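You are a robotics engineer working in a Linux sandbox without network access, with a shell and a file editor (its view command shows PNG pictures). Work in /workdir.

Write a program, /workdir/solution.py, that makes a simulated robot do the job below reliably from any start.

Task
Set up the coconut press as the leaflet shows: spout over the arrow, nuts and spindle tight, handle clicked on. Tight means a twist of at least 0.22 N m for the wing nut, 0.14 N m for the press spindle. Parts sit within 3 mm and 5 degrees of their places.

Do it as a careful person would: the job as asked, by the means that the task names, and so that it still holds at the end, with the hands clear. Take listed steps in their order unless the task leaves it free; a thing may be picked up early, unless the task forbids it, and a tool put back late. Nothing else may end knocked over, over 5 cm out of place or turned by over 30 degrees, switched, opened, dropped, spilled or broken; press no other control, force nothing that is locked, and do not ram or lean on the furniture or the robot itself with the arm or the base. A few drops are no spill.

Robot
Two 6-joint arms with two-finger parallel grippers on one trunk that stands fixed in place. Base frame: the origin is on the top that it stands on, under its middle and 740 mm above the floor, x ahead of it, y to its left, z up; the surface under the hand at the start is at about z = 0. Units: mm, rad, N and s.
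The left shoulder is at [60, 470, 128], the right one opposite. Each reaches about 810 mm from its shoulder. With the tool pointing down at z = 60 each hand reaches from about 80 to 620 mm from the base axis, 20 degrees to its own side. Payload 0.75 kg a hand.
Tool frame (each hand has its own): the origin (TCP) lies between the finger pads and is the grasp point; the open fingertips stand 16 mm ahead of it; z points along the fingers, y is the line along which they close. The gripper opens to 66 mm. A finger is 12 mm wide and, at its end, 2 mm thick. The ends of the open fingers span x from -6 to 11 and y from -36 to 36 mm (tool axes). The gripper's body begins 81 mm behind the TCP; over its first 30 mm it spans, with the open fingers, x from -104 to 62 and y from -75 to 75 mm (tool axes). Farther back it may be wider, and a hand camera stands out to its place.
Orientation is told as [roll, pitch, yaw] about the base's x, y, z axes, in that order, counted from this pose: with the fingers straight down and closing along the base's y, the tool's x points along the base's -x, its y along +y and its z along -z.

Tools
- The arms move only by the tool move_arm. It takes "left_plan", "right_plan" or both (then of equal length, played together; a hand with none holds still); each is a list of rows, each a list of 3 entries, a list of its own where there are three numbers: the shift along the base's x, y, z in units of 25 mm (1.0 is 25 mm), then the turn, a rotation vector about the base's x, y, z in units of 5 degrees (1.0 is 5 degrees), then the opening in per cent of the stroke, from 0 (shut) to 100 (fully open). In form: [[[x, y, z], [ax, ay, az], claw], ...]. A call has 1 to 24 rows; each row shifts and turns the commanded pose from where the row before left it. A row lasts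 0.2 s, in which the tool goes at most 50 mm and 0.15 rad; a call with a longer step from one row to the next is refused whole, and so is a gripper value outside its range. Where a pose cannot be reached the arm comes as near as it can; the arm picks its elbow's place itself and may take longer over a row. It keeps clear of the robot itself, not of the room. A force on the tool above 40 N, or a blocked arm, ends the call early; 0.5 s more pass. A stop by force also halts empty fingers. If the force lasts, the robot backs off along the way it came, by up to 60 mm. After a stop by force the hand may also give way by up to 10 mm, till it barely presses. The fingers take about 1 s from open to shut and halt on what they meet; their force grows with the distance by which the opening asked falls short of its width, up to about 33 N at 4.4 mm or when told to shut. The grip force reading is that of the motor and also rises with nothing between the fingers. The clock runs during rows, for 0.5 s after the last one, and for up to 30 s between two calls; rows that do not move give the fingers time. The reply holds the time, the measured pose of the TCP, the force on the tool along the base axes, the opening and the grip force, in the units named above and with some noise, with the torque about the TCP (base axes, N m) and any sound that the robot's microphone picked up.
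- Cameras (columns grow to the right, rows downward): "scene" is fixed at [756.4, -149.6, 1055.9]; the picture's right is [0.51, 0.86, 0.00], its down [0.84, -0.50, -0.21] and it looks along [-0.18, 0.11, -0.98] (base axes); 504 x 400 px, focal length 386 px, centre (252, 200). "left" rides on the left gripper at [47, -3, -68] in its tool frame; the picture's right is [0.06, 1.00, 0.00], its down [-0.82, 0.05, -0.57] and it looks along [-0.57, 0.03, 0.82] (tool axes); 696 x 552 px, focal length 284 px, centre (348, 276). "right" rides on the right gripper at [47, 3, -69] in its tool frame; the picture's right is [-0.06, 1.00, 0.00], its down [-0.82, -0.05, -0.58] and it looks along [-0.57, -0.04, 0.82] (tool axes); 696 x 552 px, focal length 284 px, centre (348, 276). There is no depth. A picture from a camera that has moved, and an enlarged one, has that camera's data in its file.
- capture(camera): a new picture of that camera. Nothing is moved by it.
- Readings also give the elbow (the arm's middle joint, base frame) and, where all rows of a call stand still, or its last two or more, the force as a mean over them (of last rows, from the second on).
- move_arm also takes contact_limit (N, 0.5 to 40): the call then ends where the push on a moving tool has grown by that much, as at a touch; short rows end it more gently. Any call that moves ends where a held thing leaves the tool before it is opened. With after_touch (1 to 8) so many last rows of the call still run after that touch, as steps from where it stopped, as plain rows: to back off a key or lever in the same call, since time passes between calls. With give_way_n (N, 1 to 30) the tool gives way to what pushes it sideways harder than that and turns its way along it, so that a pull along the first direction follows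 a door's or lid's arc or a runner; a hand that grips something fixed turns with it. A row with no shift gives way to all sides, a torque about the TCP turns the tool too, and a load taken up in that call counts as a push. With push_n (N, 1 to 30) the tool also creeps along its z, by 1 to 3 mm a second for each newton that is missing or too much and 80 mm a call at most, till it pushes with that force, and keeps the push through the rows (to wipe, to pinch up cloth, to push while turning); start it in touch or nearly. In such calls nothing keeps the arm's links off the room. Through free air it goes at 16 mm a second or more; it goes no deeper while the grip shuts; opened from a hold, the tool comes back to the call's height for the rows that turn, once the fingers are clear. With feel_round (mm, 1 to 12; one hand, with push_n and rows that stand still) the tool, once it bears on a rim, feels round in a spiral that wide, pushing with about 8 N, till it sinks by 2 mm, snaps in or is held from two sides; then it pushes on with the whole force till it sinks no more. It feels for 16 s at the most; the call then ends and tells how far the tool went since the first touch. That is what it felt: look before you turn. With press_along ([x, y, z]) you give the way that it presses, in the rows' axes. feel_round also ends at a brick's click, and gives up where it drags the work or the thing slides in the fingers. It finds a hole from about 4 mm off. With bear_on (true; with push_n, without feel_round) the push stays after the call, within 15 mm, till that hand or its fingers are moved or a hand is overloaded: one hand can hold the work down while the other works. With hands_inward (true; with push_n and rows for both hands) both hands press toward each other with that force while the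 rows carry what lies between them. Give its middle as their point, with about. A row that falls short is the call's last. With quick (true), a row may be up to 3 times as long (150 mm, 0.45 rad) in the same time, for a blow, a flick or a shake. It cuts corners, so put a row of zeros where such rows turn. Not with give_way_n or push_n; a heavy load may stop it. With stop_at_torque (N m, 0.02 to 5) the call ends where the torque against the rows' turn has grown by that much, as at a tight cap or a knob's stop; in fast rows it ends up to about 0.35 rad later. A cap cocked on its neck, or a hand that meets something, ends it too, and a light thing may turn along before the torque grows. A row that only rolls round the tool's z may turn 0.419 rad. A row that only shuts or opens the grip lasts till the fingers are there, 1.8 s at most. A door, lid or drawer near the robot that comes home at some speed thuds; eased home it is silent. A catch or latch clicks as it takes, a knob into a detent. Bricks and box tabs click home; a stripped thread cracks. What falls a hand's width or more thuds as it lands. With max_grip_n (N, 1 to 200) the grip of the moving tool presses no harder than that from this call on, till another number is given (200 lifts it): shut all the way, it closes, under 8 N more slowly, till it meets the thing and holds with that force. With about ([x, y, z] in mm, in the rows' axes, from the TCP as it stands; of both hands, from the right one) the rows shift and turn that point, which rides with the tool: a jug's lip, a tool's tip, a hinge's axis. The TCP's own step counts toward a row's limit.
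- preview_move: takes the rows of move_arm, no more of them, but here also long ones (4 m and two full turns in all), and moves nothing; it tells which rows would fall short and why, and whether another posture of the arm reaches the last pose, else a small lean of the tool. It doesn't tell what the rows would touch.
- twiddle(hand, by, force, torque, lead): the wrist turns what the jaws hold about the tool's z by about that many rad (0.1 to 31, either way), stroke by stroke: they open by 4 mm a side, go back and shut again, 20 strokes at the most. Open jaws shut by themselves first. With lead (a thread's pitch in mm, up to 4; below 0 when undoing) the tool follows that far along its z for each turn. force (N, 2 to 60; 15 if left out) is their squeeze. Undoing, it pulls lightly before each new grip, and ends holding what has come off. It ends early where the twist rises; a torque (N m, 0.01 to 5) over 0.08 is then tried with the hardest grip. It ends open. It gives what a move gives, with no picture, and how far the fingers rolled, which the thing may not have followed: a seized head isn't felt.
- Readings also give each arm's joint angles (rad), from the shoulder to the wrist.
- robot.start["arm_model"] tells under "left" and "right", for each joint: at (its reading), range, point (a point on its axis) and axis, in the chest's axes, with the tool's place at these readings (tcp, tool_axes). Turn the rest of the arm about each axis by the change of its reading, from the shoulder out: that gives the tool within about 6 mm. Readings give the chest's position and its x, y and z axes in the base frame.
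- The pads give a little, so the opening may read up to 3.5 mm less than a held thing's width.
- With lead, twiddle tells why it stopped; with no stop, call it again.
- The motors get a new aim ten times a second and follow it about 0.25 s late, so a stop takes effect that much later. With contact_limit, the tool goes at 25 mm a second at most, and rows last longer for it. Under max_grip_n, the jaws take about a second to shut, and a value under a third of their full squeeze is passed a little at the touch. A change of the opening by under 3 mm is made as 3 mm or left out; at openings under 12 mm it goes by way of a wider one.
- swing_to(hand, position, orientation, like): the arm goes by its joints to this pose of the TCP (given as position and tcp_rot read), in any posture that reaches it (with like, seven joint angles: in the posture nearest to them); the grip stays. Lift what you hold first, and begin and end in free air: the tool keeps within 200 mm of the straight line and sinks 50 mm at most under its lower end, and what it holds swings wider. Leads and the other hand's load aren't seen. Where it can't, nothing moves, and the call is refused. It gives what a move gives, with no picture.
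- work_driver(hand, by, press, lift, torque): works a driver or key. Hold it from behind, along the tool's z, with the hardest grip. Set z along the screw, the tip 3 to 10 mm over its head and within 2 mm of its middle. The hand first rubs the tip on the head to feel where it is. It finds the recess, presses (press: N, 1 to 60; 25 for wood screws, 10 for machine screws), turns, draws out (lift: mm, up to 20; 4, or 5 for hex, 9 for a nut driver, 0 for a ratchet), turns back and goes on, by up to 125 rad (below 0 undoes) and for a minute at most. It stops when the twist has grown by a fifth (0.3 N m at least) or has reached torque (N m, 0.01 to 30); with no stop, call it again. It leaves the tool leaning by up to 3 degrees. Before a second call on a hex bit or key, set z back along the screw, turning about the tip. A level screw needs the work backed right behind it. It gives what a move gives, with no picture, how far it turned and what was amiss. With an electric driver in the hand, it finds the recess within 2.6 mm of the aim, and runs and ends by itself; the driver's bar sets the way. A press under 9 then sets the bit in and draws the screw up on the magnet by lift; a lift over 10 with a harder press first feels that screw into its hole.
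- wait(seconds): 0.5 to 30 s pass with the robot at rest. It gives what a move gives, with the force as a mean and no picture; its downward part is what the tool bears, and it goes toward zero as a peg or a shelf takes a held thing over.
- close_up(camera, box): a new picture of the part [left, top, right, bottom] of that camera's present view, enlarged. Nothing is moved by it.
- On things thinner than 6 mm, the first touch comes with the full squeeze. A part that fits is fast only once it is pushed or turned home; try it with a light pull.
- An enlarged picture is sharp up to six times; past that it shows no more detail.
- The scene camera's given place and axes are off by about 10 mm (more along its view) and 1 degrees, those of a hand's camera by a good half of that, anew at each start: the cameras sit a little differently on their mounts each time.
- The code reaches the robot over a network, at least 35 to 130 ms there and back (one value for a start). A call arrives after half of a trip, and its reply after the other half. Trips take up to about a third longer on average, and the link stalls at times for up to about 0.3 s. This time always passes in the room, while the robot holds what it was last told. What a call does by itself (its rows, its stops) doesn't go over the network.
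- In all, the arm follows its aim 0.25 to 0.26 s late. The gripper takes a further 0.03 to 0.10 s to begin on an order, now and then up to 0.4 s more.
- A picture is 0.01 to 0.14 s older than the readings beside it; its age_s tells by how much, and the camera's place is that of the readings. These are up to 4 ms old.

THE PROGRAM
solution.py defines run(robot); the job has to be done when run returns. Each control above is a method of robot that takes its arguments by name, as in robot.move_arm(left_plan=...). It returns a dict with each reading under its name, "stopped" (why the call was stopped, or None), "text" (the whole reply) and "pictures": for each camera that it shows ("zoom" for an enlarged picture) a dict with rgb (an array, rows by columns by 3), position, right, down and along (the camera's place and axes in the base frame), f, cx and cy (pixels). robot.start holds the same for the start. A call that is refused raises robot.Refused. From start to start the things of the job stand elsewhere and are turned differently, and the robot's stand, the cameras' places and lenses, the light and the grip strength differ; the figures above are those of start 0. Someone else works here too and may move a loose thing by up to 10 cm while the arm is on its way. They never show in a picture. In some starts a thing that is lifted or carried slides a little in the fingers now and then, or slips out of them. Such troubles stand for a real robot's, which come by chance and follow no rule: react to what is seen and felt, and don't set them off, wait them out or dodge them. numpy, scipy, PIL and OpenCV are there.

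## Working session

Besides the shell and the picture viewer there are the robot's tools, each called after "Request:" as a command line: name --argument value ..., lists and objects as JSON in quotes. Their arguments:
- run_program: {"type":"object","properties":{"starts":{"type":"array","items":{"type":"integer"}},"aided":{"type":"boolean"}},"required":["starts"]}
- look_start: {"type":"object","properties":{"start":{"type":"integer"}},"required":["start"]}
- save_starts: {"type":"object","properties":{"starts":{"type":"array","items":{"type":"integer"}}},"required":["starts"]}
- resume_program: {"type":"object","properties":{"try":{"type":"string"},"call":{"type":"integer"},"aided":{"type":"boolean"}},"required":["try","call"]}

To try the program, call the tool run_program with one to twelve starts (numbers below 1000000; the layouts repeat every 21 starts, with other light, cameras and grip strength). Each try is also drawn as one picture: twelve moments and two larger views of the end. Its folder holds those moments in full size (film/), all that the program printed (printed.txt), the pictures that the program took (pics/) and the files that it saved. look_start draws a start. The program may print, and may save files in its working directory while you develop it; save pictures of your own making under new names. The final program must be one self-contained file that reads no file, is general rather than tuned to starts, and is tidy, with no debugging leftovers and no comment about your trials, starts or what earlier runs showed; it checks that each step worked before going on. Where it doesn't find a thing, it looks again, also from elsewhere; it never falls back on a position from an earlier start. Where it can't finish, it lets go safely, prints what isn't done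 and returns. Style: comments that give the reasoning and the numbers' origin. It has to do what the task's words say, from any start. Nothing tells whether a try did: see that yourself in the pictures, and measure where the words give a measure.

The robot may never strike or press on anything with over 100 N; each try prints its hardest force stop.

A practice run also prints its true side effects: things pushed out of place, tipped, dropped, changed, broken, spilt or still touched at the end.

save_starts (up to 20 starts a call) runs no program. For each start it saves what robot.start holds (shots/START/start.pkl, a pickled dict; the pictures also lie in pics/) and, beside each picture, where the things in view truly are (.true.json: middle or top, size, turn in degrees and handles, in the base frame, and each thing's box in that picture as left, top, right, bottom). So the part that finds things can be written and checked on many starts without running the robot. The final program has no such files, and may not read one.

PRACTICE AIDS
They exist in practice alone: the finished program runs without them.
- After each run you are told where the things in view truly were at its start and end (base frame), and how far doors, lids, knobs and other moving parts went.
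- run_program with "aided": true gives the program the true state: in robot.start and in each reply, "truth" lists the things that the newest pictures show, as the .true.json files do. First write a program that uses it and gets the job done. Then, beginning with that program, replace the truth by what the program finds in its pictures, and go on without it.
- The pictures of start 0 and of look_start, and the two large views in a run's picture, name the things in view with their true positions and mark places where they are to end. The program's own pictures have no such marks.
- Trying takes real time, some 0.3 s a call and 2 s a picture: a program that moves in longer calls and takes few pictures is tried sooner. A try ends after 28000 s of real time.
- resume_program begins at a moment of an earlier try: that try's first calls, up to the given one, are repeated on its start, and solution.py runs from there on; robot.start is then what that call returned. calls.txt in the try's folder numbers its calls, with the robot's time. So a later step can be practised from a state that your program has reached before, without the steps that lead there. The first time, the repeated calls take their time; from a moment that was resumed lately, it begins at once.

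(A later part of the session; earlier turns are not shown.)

```bash
cd /workdir; cat src/e_arm.py src/f_bench.py
```

```text
# ---------------------------------------------------------------- the arms

OPEN = 65.9
# How far each joint's aim has to lead before friction lets it move; from sweeps in small steps.
FRICTION = np.array([6.5, 14., 5., 3., 3., 7.]) * 1e-3
# The joints' stiffness in N mm per rad; from how far the tool gives under a known push.
STIFFNESS = np.array([45., 265., 227., 10., 37., 10.]) * 1e3
# What the joint offsets don't explain of the tool's true pose; it changes along the way.
STRAY = spread(.2, .2, .7, .7)


def reading(reply, side):
    axes = Rotation.from_euler('xyz', reply[side + '_tcp_rot']).as_matrix() @ np.diag([-1., 1., -1.])
    return frame(axes, reply[side + '_position'])


class Camera(Body):
    def __init__(self, known, name, parent, place, covariance, picture):
        super().__init__(known, parent, place, covariance)
        self.name, self.nominal, self.wide = name, place, picture


class Arm:
    """Moves the true tool, as the filter knows it, against friction and sag."""

    def __init__(self, robot, side, known):
        self.robot, self.side, start = robot, side, robot.start
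        self.stand = Body(known, None, np.eye(4), spread(.25, .25, 5., 4.))
        self.links = Linkage(known, self.stand, start['arm_model'][side], np.array(start['chest position']))
        self.tool = Body(known, self.links, np.eye(4), STRAY)
        picture = Picture(start['pictures'][side])
        self.camera = Camera(known, side, self.tool, inv(reading(start, side)) @ picture.read,
                             spread(.4, .4, 4., 6.), picture)
        self.held, self.claw, self.sounds = None, 100., ''
        self.take_reply(start)
        self.sag = np.array([0., -.018, -.011, 0., -.002, 0.])  # a first guess, which every free move mends
        self.aim = self.links.q + self.sag

    def take_pose(self, T):
        step = numbers(inv(self.links.tool(self.links.q)) @ T)
        self.links.q = self.links.angles(T)
        way = norm(step[3:]) + 200 * norm(step[:3])
        if way > .5:
            keep = np.exp(-way / 250)
            self.tool.place = motion(keep * numbers(self.tool.place))
            # The second term is the step of the joints' encoders.
            self.tool.loosen((1 - keep ** 2) * STRAY + spread(.04, .04, .25, .25), keep)

    def take_reply(self, reply):
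        self.take_pose(reading(reply, self.side))
        self.gap, self.force = reply[self.side + '_finger_gap'], np.array(reply[self.side + '_ft_force'])
        self.twist = -np.array(reply[self.side + '_torque']) @ self.links.tool(self.links.q)[:3, 2]
        self.stopped = reply.get('stopped')
        self.sounds += str(reply.get('heard', ''))

    def pose(self):
        return self.tool.pose()

    def angles(self, T):
        """The readings at which the true tool stands at T."""
        return self.links.angles(inv(self.stand.pose()) @ T @ inv(self.tool.place)) - self.links.offsets

    def pose_at(self, q):
        return self.stand.pose() @ self.links.tool(q + self.links.offsets) @ self.tool.place

    def carrying(self, T):
        """The tool's pose that brings the held thing to T."""
        return T @ inv(self.held.place)

    def slack(self, q):
        """The least that any joint has left, in rad, to its limit, a straight elbow or a straight wrist."""
        low, high = self.links.limits.T
        return min((q - low).min(), (high - q).min(), q[2] - .2, q[4] - .25)

    def raised(self, T, z):
        """The pose T lifted to at least the height z, and drawn toward the shoulder till it is in reach."""
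        T = shift(z=max(z - T[2, 3], 0)) @ T
        wrist = apply(T, (0, 0, -self.links.lengths[2])) - apply(self.stand.pose(), self.links.shoulder)
        over = norm(wrist[:2]) - np.sqrt(max((self.links.lengths[:2].sum() - 10) ** 2 - wrist[2] ** 2, 0))
        return shift(*-unit(wrist[:2]) * max(over, 0)) @ T

    def rows(self, aims):
        rows = []
        for aim in aims:
            A, B = self.links.tool(self.aim), self.links.tool(aim)
            turn = A[:3, :3] @ numbers(inv(A) @ B)[:3]
            rows.append([((B - A)[:3, 3] / 25).tolist(), (turn / (5 * DEG)).tolist(), self.claw])
            self.aim = aim
        return rows

    def dense(self, aims, pace):
        """The aims with more between them, so that no row is longer than pace mm or 0.14 rad."""
        dense = []
        for a, b in zip([self.aim, *aims], aims):
            n = 1
            while True:
                path = np.linspace(a, b, n + 1)
                tools = [self.links.tool(q) for q in path]
                steps = np.array([numbers(inv(A) @ B) for A, B in zip(tools, tools[1:])])
                over = max(norm(steps[:, 3:], axis=1).max() / pace, norm(steps[:, :3], axis=1).max() / .14)
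                if over <= 1:
                    break
                n = max(n + 1, int(n * over))
            dense += list(path[1:])
        return dense

    def play(self, aims, pace=30., **options):
        return self.send(self.dense(aims, pace), **options)

    def send(self, aims, **options):
        """Sends a row for each aim. True if all of them ran."""
        for k in range(0, len(aims), 24):
            reply = self.robot.move_arm(**{self.side + '_plan': self.rows(aims[k:k + 24])}, **options)
            self.take_reply(reply)
            if self.stopped or 'out of reach' in reply['text'] or 'push_n' in options:
                self.anchor()
            if self.stopped:
                return False
        return True

    def lead(self, path):
        """The aims that make the joints follow a path of readings."""
        path = np.array(path)
        rate = np.diff(path, axis=0, prepend=[self.links.q]) * len(path)
        return path + self.sag + FRICTION * np.clip(rate / .002, -1, 1)

    def give(self, force):
        """How far the aims have to lie beyond the readings for the tool to press with this force."""
        return self.links.twists().T @ np.r_[np.cross(self.pose()[:3, 3], force), force] / STIFFNESS

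    def follow(self, path, pace=30., free=True):
        """Goes through a path of readings. In free air the miss at the end mends the sag."""
        aims = self.lead(path)
        if not self.play(aims, pace):
            raise Trouble(f'the {self.side} arm was {self.stopped}')
        if free:
            driven = np.abs(aims[-1] - path[-1] - self.sag) > .9 * FRICTION
            self.sag += driven * np.clip(.7 * (path[-1] - self.links.q), -.02, .02)

    def straight(self, goal, start=None):
        start = self.pose() if start is None else start
        step = numbers(inv(start) @ goal)
        n = 1 + int(max(norm(step[3:]) / 15, norm(step[:3]) / .1))
        return [self.angles(between(start, goal, k / n)) for k in range(1, n + 1)]

    def line(self, goal, pace=15., free=True):
        self.follow(self.straight(goal), pace, free)

    def settle(self, goal, body=None, within=(1., 1.5, 1., 2.), tries=8):
        """Brings the tool, or a body that it holds, to the goal. within: tilt, yaw (deg), level, height (mm).

        A joint that moves lands about 0.002 rad off, so each step moves only those joints that
        gain more than that; for the last millimetre these are mostly the wrist's.
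        """
        body, scale = body or self.tool, np.sqrt(np.diag(spread(*within)))
        for attempt in range(tries + 1):
            at = body.pose()
            miss = np.r_[at[:3, :3] @ numbers(inv(at) @ goal)[:3], (goal - at)[:3, 3]] / scale
            worst = max(norm(miss[:2]), abs(miss[2]), norm(miss[3:5]), abs(miss[5]))
            if worst <= 1 or attempt == tries:
                return worst <= 1
            J = adjoint(shift(*-at[:3, 3])) @ self.links.twists() / scale[:, None]
            steps = []
            for choice in range(1, 64):
                moving = (choice >> np.arange(6)) % 2
                step = np.linalg.lstsq(J * moving, miss, rcond=None)[0] * moving
                steps.append((norm(J @ step - miss) ** 2 + norm(J * moving * .002) ** 2, step))
            step = min(steps, key=lambda s: s[0])[1]
            self.follow([self.links.q + step / max(np.abs(step).max() / .15, 1)])

    def anchor(self):
        """Aims at where the arm stands. Rows only add to the aim, and a stop leaves it unknown."""
        self.aim = self.links.q + self.sag
        T = self.links.tool(self.aim)
        orientation = Rotation.from_matrix(T[:3, :3] @ np.diag([-1., 1., -1.])).as_euler('xyz')
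        try:
            reply = self.robot.swing_to(hand=self.side, position=T[:3, 3].tolist(), orientation=orientation.tolist())
            self.take_reply(reply | {'stopped': self.stopped})
        except self.robot.Refused:
            self.aim = self.links.q.copy()  # what the robot says it aims at after a stop

    def press(self, force, rows, **options):
        """Has the robot press straight down for so many rows."""
        self.send([self.aim] * rows, push_n=force, press_along=[0, 0, -1], **options)

    def rolled(self, angle, step=.4):
        """The aims that turn the last joint alone, by step for each row."""
        return list(self.aim + np.outer(np.linspace(0, angle, 2 + int(abs(angle) / step))[1:], np.eye(6)[5]))

    def roll(self, angle, step=.4, **options):
        return self.send(self.rolled(angle, step), **options)

    def relax(self):
        """Takes the load off the tool, so that it doesn't spring when the fingers open."""
        self.play([self.links.q + self.sag])

    def grip(self, gap, then=(), **options):
        """Opens or shuts the fingers, and then goes through these aims."""
        self.claw = float(np.clip(100 * gap / OPEN, 0, 100))
        self.send([self.aim, *then], **options)

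    def solids(self, q=None, gap=None):
        """The fingers, the hand and the two links with their poses."""
        q = self.links.q if q is None else q
        frames = [self.stand.pose() @ F for F in self.links.frames(q + self.links.offsets)]
        fingers, T = finger_shape(round(self.gap if gap is None else gap, 1)), frames[-1] @ self.tool.place
        return [(fingers, T), (HAND, T), (LINK, frames[1]), (LINK, frames[2])]


def pointing(yaw, lean=0.):
    """A tool pose at the origin: fingers down and turned by yaw, their tips leaning ahead by lean.

    The lean is about the line along which they close, so the pads stay upright; the hand's
    camera is on the low side.
    """
    return spin(2, yaw) @ spin(1, np.pi - lean)


# ---------------------------------------------------------------- looking

class Bench:
    """The arms, the cameras and the things on the table."""

    def __init__(self, robot):
        self.robot, self.known = robot, Filter()
        self.left, self.right = self.arms = [Arm(robot, side, self.known) for side in ('left', 'right')]
        picture = Picture(robot.start['pictures']['scene'])
        self.scene = Camera(self.known, 'scene', None, picture.read, spread(.8, .8, 8., 14.), picture)
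        half, quarter = np.pi, np.pi / 2
        self.things = [Thing(self.known, *kind) for kind in (
            ('base', base_shape(), half), ('leaflet', leaflet_shape(), 2 * half),
            ('board', slab_shape(10), half), ('rack', slab_shape(29), half),
            ('pan', pan_shape(), 2 * half), ('basket', basket_shape(), 0), ('plate', plate_shape(), 0),
            ('bundle', bundle_shape(), 0), ('beam', beam_shape(), half), ('handle', handle_shape(), half),
            ('spindle', spindle_shape(), quarter), ('wing nut', nut_shape(), half), ('wing nut', nut_shape(), half))]
        (self.base, self.leaflet, self.board, self.rack, self.pan, self.basket, self.plate, self.bundle,
         self.beam, self.handle, self.spindle, *self.nuts) = self.things

    def shoot(self, camera, points=None, margin=0.):
        """A new picture; enlarged to just show these points of the room and a margin in mm."""
        if points is None:
            data = self.robot.capture(camera=camera.name)['pictures'][camera.name]
        else:
            wide, C = camera.wide, apply(inv(camera.pose()), points)
            uv, pad = wide.project(C), margin * wide.f / np.maximum(C[:, 2:], 30)
            lo, hi = np.clip([(uv - pad).min(0), (uv + pad).max(0)], 0, wide.size)
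            half = wide.size / 2 * np.clip(((hi - lo) / wide.size).max(), 1 / 6, 1)
            middle = np.clip((lo + hi) / 2, half, wide.size - half)
            box = np.round(np.r_[middle - half, middle + half]).astype(int).tolist()
            data = self.robot.close_up(camera=camera.name, box=box)['pictures']['zoom']
        picture = Picture(data)
        for arm in self.arms:
            if camera is arm.camera:  # the joints may have crept since the last move
                arm.take_pose(picture.read @ inv(camera.nominal))
        return picture

    def matcher(self, camera, picture, thing):
        """A matcher that leaves out what the arms and the other things hide."""
        view = inv(camera.pose())
        screens = [(other.shape, view @ other.pose(), 0.) for other in self.things if other.found and other is not thing]
        for arm in self.arms:
            if camera is arm.camera:
                screens.append((finger_shape(round(arm.gap, 1)), view @ arm.pose(), -.7))
            else:
                screens += [(shape, view @ T, -4.) for shape, T in arm.solids()]
        return Matcher(picture, thing.shape, screens)

    def accept(self, camera, body, seen, information):
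        # However many pixels agree, a shape is no truer than about 0.2 mm and 0.2 degrees.
        floor = spread(.2, .2, .2, .2)
        self.known.update(body, camera, seen, np.linalg.solve(np.eye(6) + information @ floor, information))

    def observe(self, camera, picture, thing, least=.35, moved=None):
        """Looks for the thing where it is expected, and learns from it. True if it is there.

        moved: the covariance of a mishap that may have befallen it, tried where the fit is poor.
        """
        matcher, expected = self.matcher(camera, picture, thing), inv(camera.pose()) @ thing.pose()
        # A search that is too narrow ends on the wrong edges, so it covers more than the doubt.
        doubt = 3 * self.known.doubt(thing, camera)
        found = matcher.find(expected, doubt)
        if moved is not None and found[0] < .65:
            wider = matcher.find(expected, doubt + moved)
            if wider[0] > max(found[0] + .06, least):
                found = wider
                thing.loosen(moved)
        if found[0] >= least:
            self.accept(camera, thing, *found[1:])
        return found[0] >= least

    def observe_fingers(self, arm, picture):
        """The fingers in their own camera's picture tell where that camera sits on the hand."""
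        matcher = Matcher(picture, finger_edges(arm.gap))
        share, seen, information = matcher.find(inv(arm.camera.place), self.known.doubt(arm.tool, arm.camera))
        if share > .6:
            self.accept(arm.camera, arm.tool, seen, information)
        return share > .6

    def resting(self, thing, x, y, yaw):
        """The pose of a thing that stands at this place, and the doubt that goes with it."""
        z, doubt = 0., spread(.05, 10., 30., .1)
        if thing in (self.base, self.leaflet, self.board, self.rack):
            return shift(x, y, z) @ spin(2, yaw), doubt
        radius = np.abs(thing.shape.skin[:, 0]).max()
        for slab in (self.board, self.rack):
            u, v, _ = apply(inv(slab.pose()), (x, y, 0))
            outside, top = max(abs(u) - 130, abs(v) - 150), slab.shape.skin[:, 2].max()
            if slab.found and outside < -6:
                z = top
            elif slab.found and outside < radius and slab is self.board:  # it may stand aslant on the edge
                z, doubt = .7 * top, spread(8., 10., 30., 2.5)
        if thing is self.spindle and z > 20:
            z -= 24  # it stands in a hole of the rack
        return shift(x, y, z) @ spin(2, yaw), doubt

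    def candidates(self, camera, picture, thing, area, yaws):
        """The likeliest poses of the thing within the area (x0, x1, y0, y1): (share, pose, information)."""
        matcher, view = self.matcher(camera, picture, thing), inv(camera.pose())
        distance = norm(apply(view, (np.mean(area[:2]), np.mean(area[2:]), 0)))
        stride, pixel = min(70., distance / 8), distance / picture.f
        size = norm(thing.shape.skin[:, :2], axis=1).max()
        cell = int(np.clip(size / 25 / pixel, 2, 6))
        bare, slid = Matcher(picture, thing.shape), []
        for x in np.arange(area[0] + stride / 2, area[1] + stride / 2, stride):
            for y in np.arange(area[2] + stride / 2, area[3] + stride / 2, stride):
                for yaw in yaws:
                    T = view @ self.resting(thing, x, y, yaw)[0]
                    slid.append(bare.slide(T, spread(0, 0, 30., 0), .7 * stride / pixel, cell))
        found, tried = [], []
        for _, T in sorted(slid, key=lambda s: -s[0]):
            W = camera.pose() @ T
            if any(norm(W[:2, 3] - V[:2, 3]) < 8 and abs(wrap(yaw_of(W) - yaw_of(V))) < .3 for V in tried):
                continue
            if self.occupied(thing, W):
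                continue
            tried.append(W)
            W, doubt = self.resting(thing, *W[:2, 3], yaw_of(W))
            found.append(matcher.find(view @ W, spread(.7, 0, 0, 5.) + np.minimum(doubt, spread(8., 4., 4., 3.))))
            if len(tried) == 5:
                break
        return sorted(found, key=lambda f: -f[0])

    def occupied(self, thing, T):
        """Whether another part is known to be where this one would be."""
        if thing in (self.leaflet, self.board, self.rack):
            return False
        others = [t for t in self.things if t.found and t not in (thing, self.leaflet, self.board, self.rack)]
        return any(t.shape.distance(apply(inv(t.pose()) @ T, thing.shape.skin)).min() < -1.2
                   or norm(t.pose()[:3, 3] - T[:3, 3]) < 15 for t in others)

    def search(self, thing, views, yaw=(0., np.pi), least=.4):
        """Finds a thing that is turned by yaw[0] +- yaw[1] in one of the views (camera, picture, area)."""
        size = norm(thing.shape.skin[:, :2], axis=1).max()
        span = min(2 * yaw[1], thing.period)
        n = 1 + int(span * np.clip(size / 10, 3, 12))
        yaws = yaw[0] + span * ((np.arange(n) + .5) / n - .5)
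        thing.found = False
        found = [(*f, camera) for camera, picture, area in views
                 for f in self.candidates(camera, picture, thing, area, yaws) if f[0] >= least]
        if found:
            _, seen, information, camera = max(found, key=lambda f: f[0])
            W = camera.pose() @ seen
            thing.put(None, *self.resting(thing, *W[:2, 3], yaw_of(W)))
            self.accept(camera, thing, seen, information)
            thing.found = True
        return thing.found
```

```bash
cd /workdir; cat src/g_plan.py
```

```text
# ---------------------------------------------------------------- planning

class Room:
    """What one arm has to keep clear of."""

    def __init__(self, bench, arm, moved=None, alone=False):
        """moved: other poses for some things, None for those that are gone. alone: the other arm will give way."""
        poses = {thing: thing.pose() for thing in bench.things if thing.found and thing is not arm.held}
        self.arm, self.solids = arm, [(t.shape, T) for t, T in (poses | (moved or {})).items() if T is not None]
        if not alone:
            self.solids += [solid for other in bench.arms if other is not arm for solid in other.solids()]

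    def distance(self, shape, T):
        return min(apart(shape, T, *solid) for solid in self.solids)

    def clearance(self, q, gap=None, loaded=False):
        """The room round the arm. The fingers are known best, so they get 6 mm for free; the links lose 5."""
        solids = self.arm.solids(q, gap)
        if loaded:
            solids.append((self.arm.held.shape, solids[0][1] @ self.arm.held.place))
        return min(min(self.distance(shape, T), apply(T, shape.skin)[:, 2].min()) + bonus
                   for (shape, T), bonus in zip(solids, (6, 0, -5, -5, 6)))

    def strain(self, poses):
        """A cost for being near the end of the reach or of a joint in these poses; inf beyond them."""
        angles = [self.arm.angles(T) for T in poses]
        slack = min(self.arm.slack(q) for q in angles)
        # With a slack of 0.15 the wrist can still go 6 mm farther out, for what a closer look shows.
        return 3 * max(.5 - slack, 0) + .1 * abs(angles[0][5]) if slack > .15 else np.inf

    def best(self, choices, gap, limit=np.inf):
        """Of the choices (cost, poses of the tool, anything) the cheapest that the arm can do, or None."""
        ranked = sorted(((cost + self.strain(poses), k) for k, (cost, poses, _) in enumerate(choices)))
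        best = None
        for cost, k in ranked:
            if cost >= limit:
                break
            room = np.inf
            for T in choices[k][1]:
                room = min(room, self.clearance(self.arm.angles(T), gap)) if room > 7 else room
            cost += .1 * max(15 - room, 0)
            if room > 7 and cost < limit:
                limit, best = cost, (cost, choices[k][2])
        return best

    def route(self, goal):
        """Up, across and down to the goal, as low as leaves 22 mm: three paths of readings."""
        arm, start, routes = self.arm, self.arm.pose(), []
        loaded = arm.held is not None
        ends = [(T[:3, 3], self.clearance(arm.angles(T), loaded=loaded)) for T in (start, goal)]
        for z in range(int(min(start[2, 3], goal[2, 3])), 380, 25):
            a, b = (T if z <= T[2, 3] else arm.raised(T, z) for T in (start, goal))
            qa, qb = arm.angles(a), arm.angles(b)
            legs = [arm.straight(a), list(np.linspace(qa, qb, 2 + int(np.abs(qb - qa).max() / .06))[1:]),
                    arm.straight(goal, b)]
            if min(arm.slack(q) for q in legs[0][1:] + legs[1] + legs[2]) < -.05:
                continue
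            spare = np.inf
            for q in legs[0] + legs[1] + legs[2]:
                at = arm.pose_at(q)[:3, 3]
                # Near its ends the way can't have more room than they have.
                wanted = min(22., *(room - 2 + .1 * norm(at - p) for p, room in ends))
                spare = min(spare, self.clearance(q, loaded=loaded) - wanted)
                if spare < -12:
                    break
            routes.append((spare, legs))
            if spare >= 0:
                break
        spare, legs = max(routes, key=lambda r: r[0], default=(-np.inf, None))
        if spare < -12:
            raise Trouble(f'the {arm.side} arm finds no free way')
        return legs


class Hold:
    """The ways to grip a thing.

    point: what comes between the pads, depth mm behind the fingers' ends. width: the thing's
    thickness there. play: how much wider the fingers come. closing: the turns about the point's
    vertical, with 0 for closing along y. round_by: the turns of all that about the thing's axis.
    """

    def __init__(self, point, depth, width, play, closing=(0,), round_by=(0,), leans=(0, 10, 20, 30, 40, -10, -20),
                 sideways=(0,), force=200):
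        self.width, self.opening, self.force = width, min(width + play, OPEN), force
        # The pads' middle lies 3 mm along the tool's x. A lean to the side turns them off the
        # faces that they grip, so it costs most; the lower finger then keeps its height.
        self.grasps = sorted(
            ((abs(lean) / (40 if lean > 0 else 25) + abs(side) / 6,
              spin(2, a * DEG) @ shift(*point) @ shift(z=width / 3 * abs(side * DEG)) @ spin(2, b * DEG)
              @ spin(0, side * DEG) @ pointing(0, lean * DEG) @ shift(-3, 0, depth - 16))
             for a in round_by for b in closing for lean in leans for side in sideways), key=lambda g: g[0])


HOLDS = {
    'pan': Hold((50.7, 0, 19), 7, 2.7, 15, (90, -90), [a for a in range(0, 360, 15) if abs(a - 270) > 20],
                sideways=(0, 5, -5, 10, -10)),
    'basket': Hold((34.5, 0, 61), 9, 3, 15, (90, -90), sideways=(0, 5, -5, 10, -10)),
    # Soft food keeps a dent from about 7 N on.
    'bundle': Hold((0, 0, 45), 5, 57, 15, leans=(0, 10, 20, 30, 40, 50, 60), force=5),
    'plate': Hold((0, 0, 26), 10, 22.2, 18, leans=(0, 10, 20, 30, 40, 50)),
    'beam': Hold((0, 0, 11), 6, 30, 16, sideways=(0, 4, -4, 8, -8, 12, -12, 16, -16)),
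    'wing nut': Hold((0, 0, 17), 8, 38, 14, (90,), leans=(0, 10, 20, 30, 40, 50)),  # by the ends of its wings
    'spindle': Hold((0, 0, 66), 7, 31.5, 16),
    'handle': Hold((0, 0, 10), 5, 24, 16),
}


def twins(period):
    """The turns about its z that leave a thing as it is."""
    return [spin(2, a) for a in np.arange(0, 2 * np.pi - .01, period or 15 * DEG)]


def lifted(T, *heights):
    return [shift(z=z) @ T for z in heights]


class Thread:
    """pitch in mm, tight in N m. The fingers grip at the height grip, depth mm behind their ends."""

    def __init__(self, pitch, tight, stroke, grip, depth):
        self.pitch, self.tight, self.stroke, self.grip, self.depth = pitch, tight, stroke, grip, depth


class Seat:
    """A thing's place, in the frame of the first of the marks: the things that show where it is.

    Heights count from the final one. mouth: where the thing enters. rise: where it is clear of the
    posts. release: where the fingers let go. within: the tilt, yaw (deg) and offset (mm) that still
    enter. way: 'slide' it in, 'feel' for the hole, or 'drop' it the last bit.
    """

    def __init__(self, marks, place, period, mouth, rise, within, release=0., way='slide', thread=None):
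        self.marks, self.place, self.period, self.mouth, self.rise = marks, place, period, mouth, rise
        self.within, self.release, self.way, self.thread = (*within, 1.5), release, way, thread
        self.parent = marks[0] if marks else None

    def pose(self):
        return self.parent.pose() @ self.place if self.parent else self.place

    def goals(self):
        return [self.pose() @ S for S in twins(self.period)]

    def miss(self, thing):
        """How the thing stands against its place: tilt and yaw (deg), offset of its middle and height (mm)."""
        T = inv(self.pose()) @ thing.pose()
        middle = apply(T, (0, 0, thing.shape.bounds[1][2] / 2))
        return tilt_of(T) / DEG, wrap(yaw_of(T), self.period) / DEG if self.period else 0., norm(middle[:2]), T[2, 3]


def lift_of(thing):
    """How far a thing is lifted straight; the spindle stands 24 mm deep in the rack."""
    return 35 if thing.name == 'spindle' else 20


def plan_transfer(bench, thing, start, seat):
    """The arm and the grasp with which to take the thing from the pose start to the seat, or None."""
    hold, limit, plan = HOLDS[thing.name], np.inf, None
    for arm in bench.arms:
        here, there = Room(bench, arm, {thing: start}, alone=True), Room(bench, arm, {thing: None}, alone=True)
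        for cost, G in hold.grasps:
            if cost >= limit:
                break
            takes = [(cost, lifted(start @ S @ G, 0, lift_of(thing)), S @ G) for S in twins(thing.period)]
            puts = [(0., lifted(goal @ G, seat.release, seat.rise), None) for goal in seat.goals()]
            least = min(there.strain(poses) for _, poses, _ in puts)
            take = least < np.inf and here.best(takes, hold.opening, limit - least)
            put = take and there.best(puts, hold.width + 10, limit - take[0])
            if put:
                limit, plan = take[0] + put[0], (arm, take[1])
    return plan


def free_places(bench, thing, near):
    """Seats on the table, the board or the rack with room all round the thing, the nearest first."""
    if thing is bench.spindle:  # it would not stand on its nose
        yield Seat([bench.rack], shift(60, 60, 5), 0, 24, 35, (1., 10., .6))
        return
    others = [t for t in bench.things if t.found and t is not thing]
    grid = [(x, y) for x in range(300, 541, 40) for y in range(-440, 441, 40)]
    for x, y in sorted(grid, key=lambda spot: norm(spot - near)):
        T = bench.resting(thing, x, y, np.pi / 2)[0]
        on = [slab for slab in (bench.board, bench.rack)
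              if (np.abs(apply(inv(slab.pose()) @ T, thing.shape.skin)[:, :2]) < (125, 145)).all()]
        if all(apart(thing.shape, T, t.shape, t.pose()) > (15 if t in (bench.board, bench.rack) else 30)
               for t in others if t not in on):
            yield Seat([], T, thing.period, 0, 25, (2., 10., 4.))


def plan_stopover(bench, thing, seat):
    """Where no single grip serves both ends: a place on the way, with the arm and the grasp to get there."""
    near = (thing.pose()[:2, 3] + 2 * seat.pose()[:2, 3]) / 3
    for place in itertools.islice(free_places(bench, thing, near), 25):
        plan = plan_transfer(bench, thing, thing.pose(), place)
        if plan and plan_transfer(bench, thing, place.pose(), seat):
            return place, plan
    raise Trouble(f'the {thing.name} is out of reach')
```

```bash
cd /workdir; cat src/h_job.py
```

```text
# ---------------------------------------------------------------- moving and finding

# Areas of the table as (x0, x1, y0, y1); the scene camera takes one enlarged picture of each.
RIGHT, MIDDLE, LEFT = (310, 730, -510, -80), (230, 720, -200, 220), (370, 730, 90, 500)
TABLE = [(x, x + 320, y, y + 400) for x in (150, 470) for y in (-600, -200, 200)]


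def corners(area):
    return np.array([(x, y, z) for x in area[:2] for y in area[2:] for z in (0, 60)], float)


class Looker(Bench):
    """Takes the cameras to where they see."""

    def other(self, arm):
        return self.right if arm is self.left else self.left

    def nearest(self, point):
        return min(self.arms, key=lambda arm: norm(point - arm.links.shoulder))

    def travel(self, arm, goal):
        for leg in Room(self, arm).route(goal):
            if np.abs(leg[-1] - arm.links.q).max() > .01:
                arm.follow(leg, 25. if arm.held else 40.)

    def parking(self, arm):
        """In front of the shoulder, where the arm hides little from the scene camera."""
        return shift(300, 500 * np.sign(arm.links.shoulder[1]), 260) @ pointing(0)

    def park(self, *arms):
        for arm in arms:
            if norm((arm.pose() - self.parking(arm))[:3, 3]) > 40:
                self.travel(arm, self.parking(arm))

    def look(self, arm, thing, *marks, at=None, margin=12., least=.35, moved=None):
        """One picture by the hand's camera, enlarged on the thing. True if the thing was seen."""
        picture = self.shoot(arm.camera, thing.skin() if at is None else at, margin)
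        seen = self.observe(arm.camera, picture, thing, least, moved)
        for mark in marks:
            self.observe(arm.camera, picture, mark, least=.5)
        return seen

    def viewpoints(self, arm, point, distance, leans=(20, 40)):
        """Poses of the tool, within reach, from which its camera sees the point just past the fingertips."""
        leans = [spin(2, a * DEG) @ spin(1, -b * DEG) @ spin(2, -a * DEG) for a in range(0, 360, 30) for b in leans]
        turns = [R @ pointing(roll * DEG) for R in [np.eye(4), *leans] for roll in range(0, 360, 45)]
        poses = [shift(*point - apply(R @ arm.camera.place, distance * unit((0, -.35, 1)))) @ R for R in turns]
        return [T for T in poses if arm.slack(arm.angles(T)) > .15]

    def go_to_any(self, arm, poses, room=25):
        """Takes the arm to the first of the poses that has room and a free way. False if there is none."""
        around = Room(self, arm)
        for T in itertools.islice((T for T in poses if around.clearance(arm.angles(T)) > room), 6):
            try:
                around.route(T)
            except Trouble:
                continue
            self.travel(arm, T)
            return True
        return False

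    def watch(self, arm, thing, marks):
        """Takes the arm to where its camera tells best how the thing stands against the marks."""
        def doubt(T):
            saved = self.known.covariance.copy(), arm.links.q
            arm.links.q = arm.angles(T)
            arm.tool.loosen(STRAY, keep=0.)
            thing.loosen(spread(2., 2., 3., 3.))
            for body in (thing, *marks):
                matcher, seen = self.matcher(arm.camera, arm.camera.wide, body), inv(arm.camera.pose()) @ body.pose()
                points, _, normal = matcher.visible(seen, 4)
                J = matcher.rates(seen, points, normal)
                self.accept(arm.camera, body, seen, J.T @ J / 4)
            total = np.trace(self.known.doubt(thing, marks[0])[3:, 3:])
            self.known.covariance, arm.links.q = saved
            return total

        room = Room(self, arm)
        poses = self.viewpoints(arm, thing.pose()[:3, 3], 220, (20, 40, 60))
        return self.go_to_any(arm, sorted((T for T in poses if room.clearance(arm.angles(T)) > 25), key=doubt))

    def overview(self, points):
        """A picture of these points from above by the nearer hand: (camera, picture), or None."""
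        arm = self.nearest(points.mean(0))
        self.park(self.other(arm))
        poses = self.viewpoints(arm, points.mean(0), 350)
        if self.go_to_any(arm, sorted(poses, key=lambda T: -(T @ arm.camera.place)[2, 3])):
            return arm.camera, self.shoot(arm.camera, points)
        return None

    def find(self, thing):
        """Looks for a thing round its last place, then all over the table, then with the hands' cameras."""
        x, y = thing.pose()[:2, 3]
        near = (x - 130, x + 130, y - 130, y + 130)
        self.park(*self.arms)
        for areas in ([near], TABLE):
            if self.search(thing, [(self.scene, self.shoot(self.scene, corners(area)), area) for area in areas]):
                return
        for area in [near, *TABLE]:
            view = self.overview(corners(area))
            if view and self.search(thing, [(*view, area)], least=.5):
                return
        raise Trouble(f'the {thing.name} was not found')

    def survey(self):
        """Finds the things with the scene camera, first where they are laid out for the job."""
        for arm in self.arms:
            arm.anchor()
            arm.follow([arm.angles(self.parking(arm))], 45.)
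        shots = {area: self.shoot(self.scene, corners(area)) for area in (RIGHT, MIDDLE, LEFT)}
        for thing, shot, area in ((self.base, MIDDLE, (430, 640, -100, 180)), (self.rack, LEFT, (480, 620, 200, 410)),
                                  (self.board, RIGHT, (480, 620, -400, -190)),
                                  (self.leaflet, MIDDLE, (220, 360, -80, 130))):
            if not self.search(thing, [(self.scene, shots[shot], area)], (np.pi / 2, .4)):
                self.find(thing)
        for thing in (self.pan, self.basket, self.plate):
            self.search(thing, [(self.scene, shots[RIGHT], RIGHT)])
        for thing in (self.beam, self.handle, self.spindle, *self.nuts):
            self.search(thing, [(self.scene, shots[LEFT], LEFT)], least=.3)
        self.search(self.bundle, [(self.scene, shots[area], area) for area in (RIGHT, MIDDLE)])

    def calibrate(self, arm):
        """Looks at the base three times, each time from where the tool's true pose is least certain."""
        def doubt(T):
            here, arm.links.q = arm.links.q, arm.angles(T)
            total = np.trace(self.known.doubt(arm.tool, self.base)[3:, 3:])
            arm.links.q = here
            return total

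        if not self.base.found:
            self.find(self.base)
        tried, seen = [], 0
        while seen < 3:
            poses = sorted(self.viewpoints(arm, apply(self.base.pose(), (0, 0, 50)), 280), key=doubt, reverse=True)
            # Before the first look the hand may be 25 mm from where it is read.
            poses = (T for T in poses if all(norm((T - U)[:3, 3]) > 40 for U in tried))
            if len(tried) > seen + 2 or not self.go_to_any(arm, poses, room=34):
                self.base.found = False
                raise Trouble(f'the {arm.side} camera does not show the base')
            tried.append(arm.pose())
            picture = self.shoot(arm.camera)
            seen += self.observe_fingers(arm, picture) and self.observe(arm.camera, picture, self.base, least=.5)
        self.park(arm)

    def arrow_turn(self):
        """0 or a half turn: on which of the base's long sides the brass arrow shows on the green paint."""
        patch = [(x, y, BASE_TOP) for x in range(-2, 3) for y in range(-65, -59)]
        for by_hand in (False, True):
            view = self.overview(self.base.skin()) if by_hand else (
                self.scene, self.shoot(self.scene, self.base.skin(), 15))
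            if view and self.observe(*view, self.base):
                camera, picture = view
                seen = inv(camera.pose()) @ self.base.pose()
                spots = [picture.project(apply(seen @ spin(2, turn), patch)) for turn in (0, np.pi)]
                red = [cv2.remap(picture.log, *uv.T[:, None].astype(np.float32), cv2.INTER_LINEAR)[0].mean(0)
                       @ (1, -1, 0) for uv in spots]
                if abs(red[0] - red[1]) > .3:
                    return np.pi * np.argmax(red)
        raise Trouble('the arrow on the base was not found')


# ---------------------------------------------------------------- handling

class Handler(Looker):
    """Picks things up and puts them down."""

    def see_held(self, arm, eye, *marks, at=None):
        """Has the camera of the arm eye see how the held thing sits; it may have slid in the fingers."""
        arm.held.loosen(spread(1., 1., .7, .7))
        return self.look(eye, arm.held, *marks, at=at, margin=20 if eye is arm else 40, moved=spread(6., 6., 4., 4.))

    def check_held(self, arm, *marks, at=None):
        if arm.gap < HOLDS[arm.held.name].width - 5 or not self.see_held(arm, arm, *marks, at=at):
            raise Trouble(f'the {arm.held.name} is not in the hand as it was')

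    def take(self, thing, arm, grasp):
        """Grips the thing, lifts it and sees how it sits in the hand."""
        hold = HOLDS[thing.name]
        self.park(self.other(arm))
        arm.grip(hold.opening, max_grip_n=200)
        self.travel(arm, thing.pose() @ grasp @ shift(z=-55))
        thing.loosen(spread(4. if tilt_of(thing.pose()) > DEG else .5, 6., 3., 1.))
        # Someone may move it while the hand comes, so it gets a second look from close by.
        for back in (-25, 0):
            if not self.look(arm, thing, least=.42, moved=spread(2., 10., 8., 1.)):
                thing.found = False
                raise Trouble(f'the {thing.name} is not where it was')
            arm.line(thing.pose() @ grasp @ shift(z=back))
            arm.settle(thing.pose() @ grasp @ shift(z=back), within=(2., 2., 1.2, 1.5))
        arm.grip(0, max_grip_n=hold.force)
        if abs(arm.gap - hold.width) > 5:
            thing.found = False
            raise Trouble(f'the fingers missed the {thing.name}')
        thing.hand_to(arm.tool, spread(3., 3., 1.5, 1.))
        arm.held = thing
        arm.line(shift(z=lift_of(thing)) @ arm.pose(), 8., free=False)
        self.check_held(arm)

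    def way_in(self, arm, seat):
        """The turn about its axis with which the held thing best goes into the seat, or None."""
        choices = [(0., lifted(arm.carrying(seat.pose() @ S), seat.release, seat.rise), S) for S in twins(seat.period)]
        best = Room(self, arm).best(choices, arm.gap)

    def lower(self, arm, seat):
        """Carries the held thing over its seat and lets it down into it."""
        thing, turn, watcher = arm.held, self.way_in(arm, seat), None
        if turn is None:
            raise Trouble(f'the {thing.name} cannot be brought to its place in this grip')

        def over(z):
            return seat.pose() @ turn @ shift(z=z)

        def height():
            return seat.miss(thing)[3]

        def look():
            both = np.vstack([thing.skin(), apply(over(0), thing.shape.skin)])
            self.check_held(arm, *seat.marks, at=both)
            if watcher:
                self.see_held(arm, watcher, *seat.marks, at=both)

        def slide():
            """Short steps, so that the soft arm presses with a few N only where the thing stands on a rim."""
            end = seat.release - 1.5
            for z in [*np.arange(seat.mouth - 6, end + 3, -12), end]:
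                arm.line(arm.carrying(over(z)), 3., free=False)
                if height() > max(z, seat.release) + 4:
                    return False
            look()
            arm.relax()
            return height() < seat.release + 2

        def feel():
            for _ in range(4):  # the beam finds its studs one at a time
                before = height()
                arm.press(6 if thing is self.beam else 4, 6, feel_round=3)
                look()
                if height() < seat.release + (.8 if seat.thread else 2):
                    return True
                if height() > before - 1:
                    break
            return False

        def drop():
            """The fingers don't fit in beside it, so it is centred where they still clear the rim."""
            arm.line(arm.carrying(over(seat.release + 4)), 5.)
            for _ in range(4):
                look()
                if arm.settle(over(seat.release), thing, seat.within, tries=0):
                    break
                arm.settle(over(seat.release), thing, seat.within)
            return seat.miss(thing)[2] < 2

        self.travel(arm, arm.carrying(over(seat.rise)))
        look()
        arm.line(arm.carrying(over(seat.mouth + 10)), 10.)
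        for attempt in range(5):
            # The beam hides the studs from the camera of the hand that holds it.
            if seat.marks and attempt == (0 if thing is self.beam else 2):
                watcher = self.other(arm) if self.watch(self.other(arm), thing, seat.marks) else None
            arm.settle(over(seat.mouth + 6), thing, (1., seat.within[1], 1.5, 2.))
            look()
            arm.settle(over(seat.mouth + 3), thing, seat.within)
            way = 'feel' if seat.way == 'slide' and attempt % 2 else seat.way
            if {'slide': slide, 'feel': feel, 'drop': drop}[way]():
                break
        else:
            raise Trouble(f'the {thing.name} does not go into its place')
        # The pan has to face the arrow, and the handle has 6 degrees of play on its square.
        for _ in range(3):
            if seat.marks and abs(seat.miss(thing)[1]) > 2:
                arm.settle(thing.pose() @ spin(2, -seat.miss(thing)[1] * DEG), thing, (3., 1., 2., 3.), tries=2)
                look()

    def let_go(self, arm, seat):
        thing = arm.held
        arm.grip(HOLDS[thing.name].opening, max_grip_n=200)
        thing.hand_to(seat.parent, spread(2., 2., 1., 1.5))
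        arm.held = None
        if seat.way == 'drop':
            thing.place = thing.place @ shift(z=-seat.release)
            thing.loosen(spread(2., 0, 2., 1.))
        self.back_off(arm)

    def back_off(self, arm):
        arm.line(arm.raised(arm.pose() @ shift(z=-45), 0))

    def recover(self):
        """After a mishap: puts down what a hand still holds and takes both hands away."""
        for arm in sorted(self.arms, key=lambda arm: arm.held is not None):
            thing = arm.held
            arm.anchor()
            if thing:
                arm.line(arm.raised(arm.pose(), arm.pose()[2, 3] + 30), 8., free=False)
                thing.loosen(spread(10., 10., 5., 5.))
                if arm.gap > .3 and self.see_held(arm, arm):
                    self.set_down(arm)
                else:
                    thing.hand_to(None, np.zeros((6, 6)))
                    thing.found, arm.held = False, None
            elif norm((arm.pose() - self.parking(arm))[:3, 3]) > 40:
                arm.grip(arm.gap + 12, max_grip_n=200)
                self.back_off(arm)
            self.park(arm)

    def set_down(self, arm):
        for place in itertools.islice(free_places(self, arm.held, arm.pose()[:2, 3]), 40):
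            if self.way_in(arm, place) is not None:
                self.lower(arm, place)
                return self.let_go(arm, place)
        raise Trouble(f'there is no place to put down the {arm.held.name}')

    def bring(self, thing, seat):
        """Brings the thing into its seat, if need be by way of a new grip. Gives the arm that did it."""
        for _ in range(3):
            plan = plan_transfer(self, thing, thing.pose(), seat)
            place, (arm, grasp) = (seat, plan) if plan else plan_stopover(self, thing, seat)
            self.take(thing, arm, grasp)
            self.lower(arm, place)
            self.let_go(arm, place)
            if place is seat:
                return arm
            self.look(arm, thing, margin=25)
        raise Trouble(f'no grip brings the {thing.name} to its place')
```

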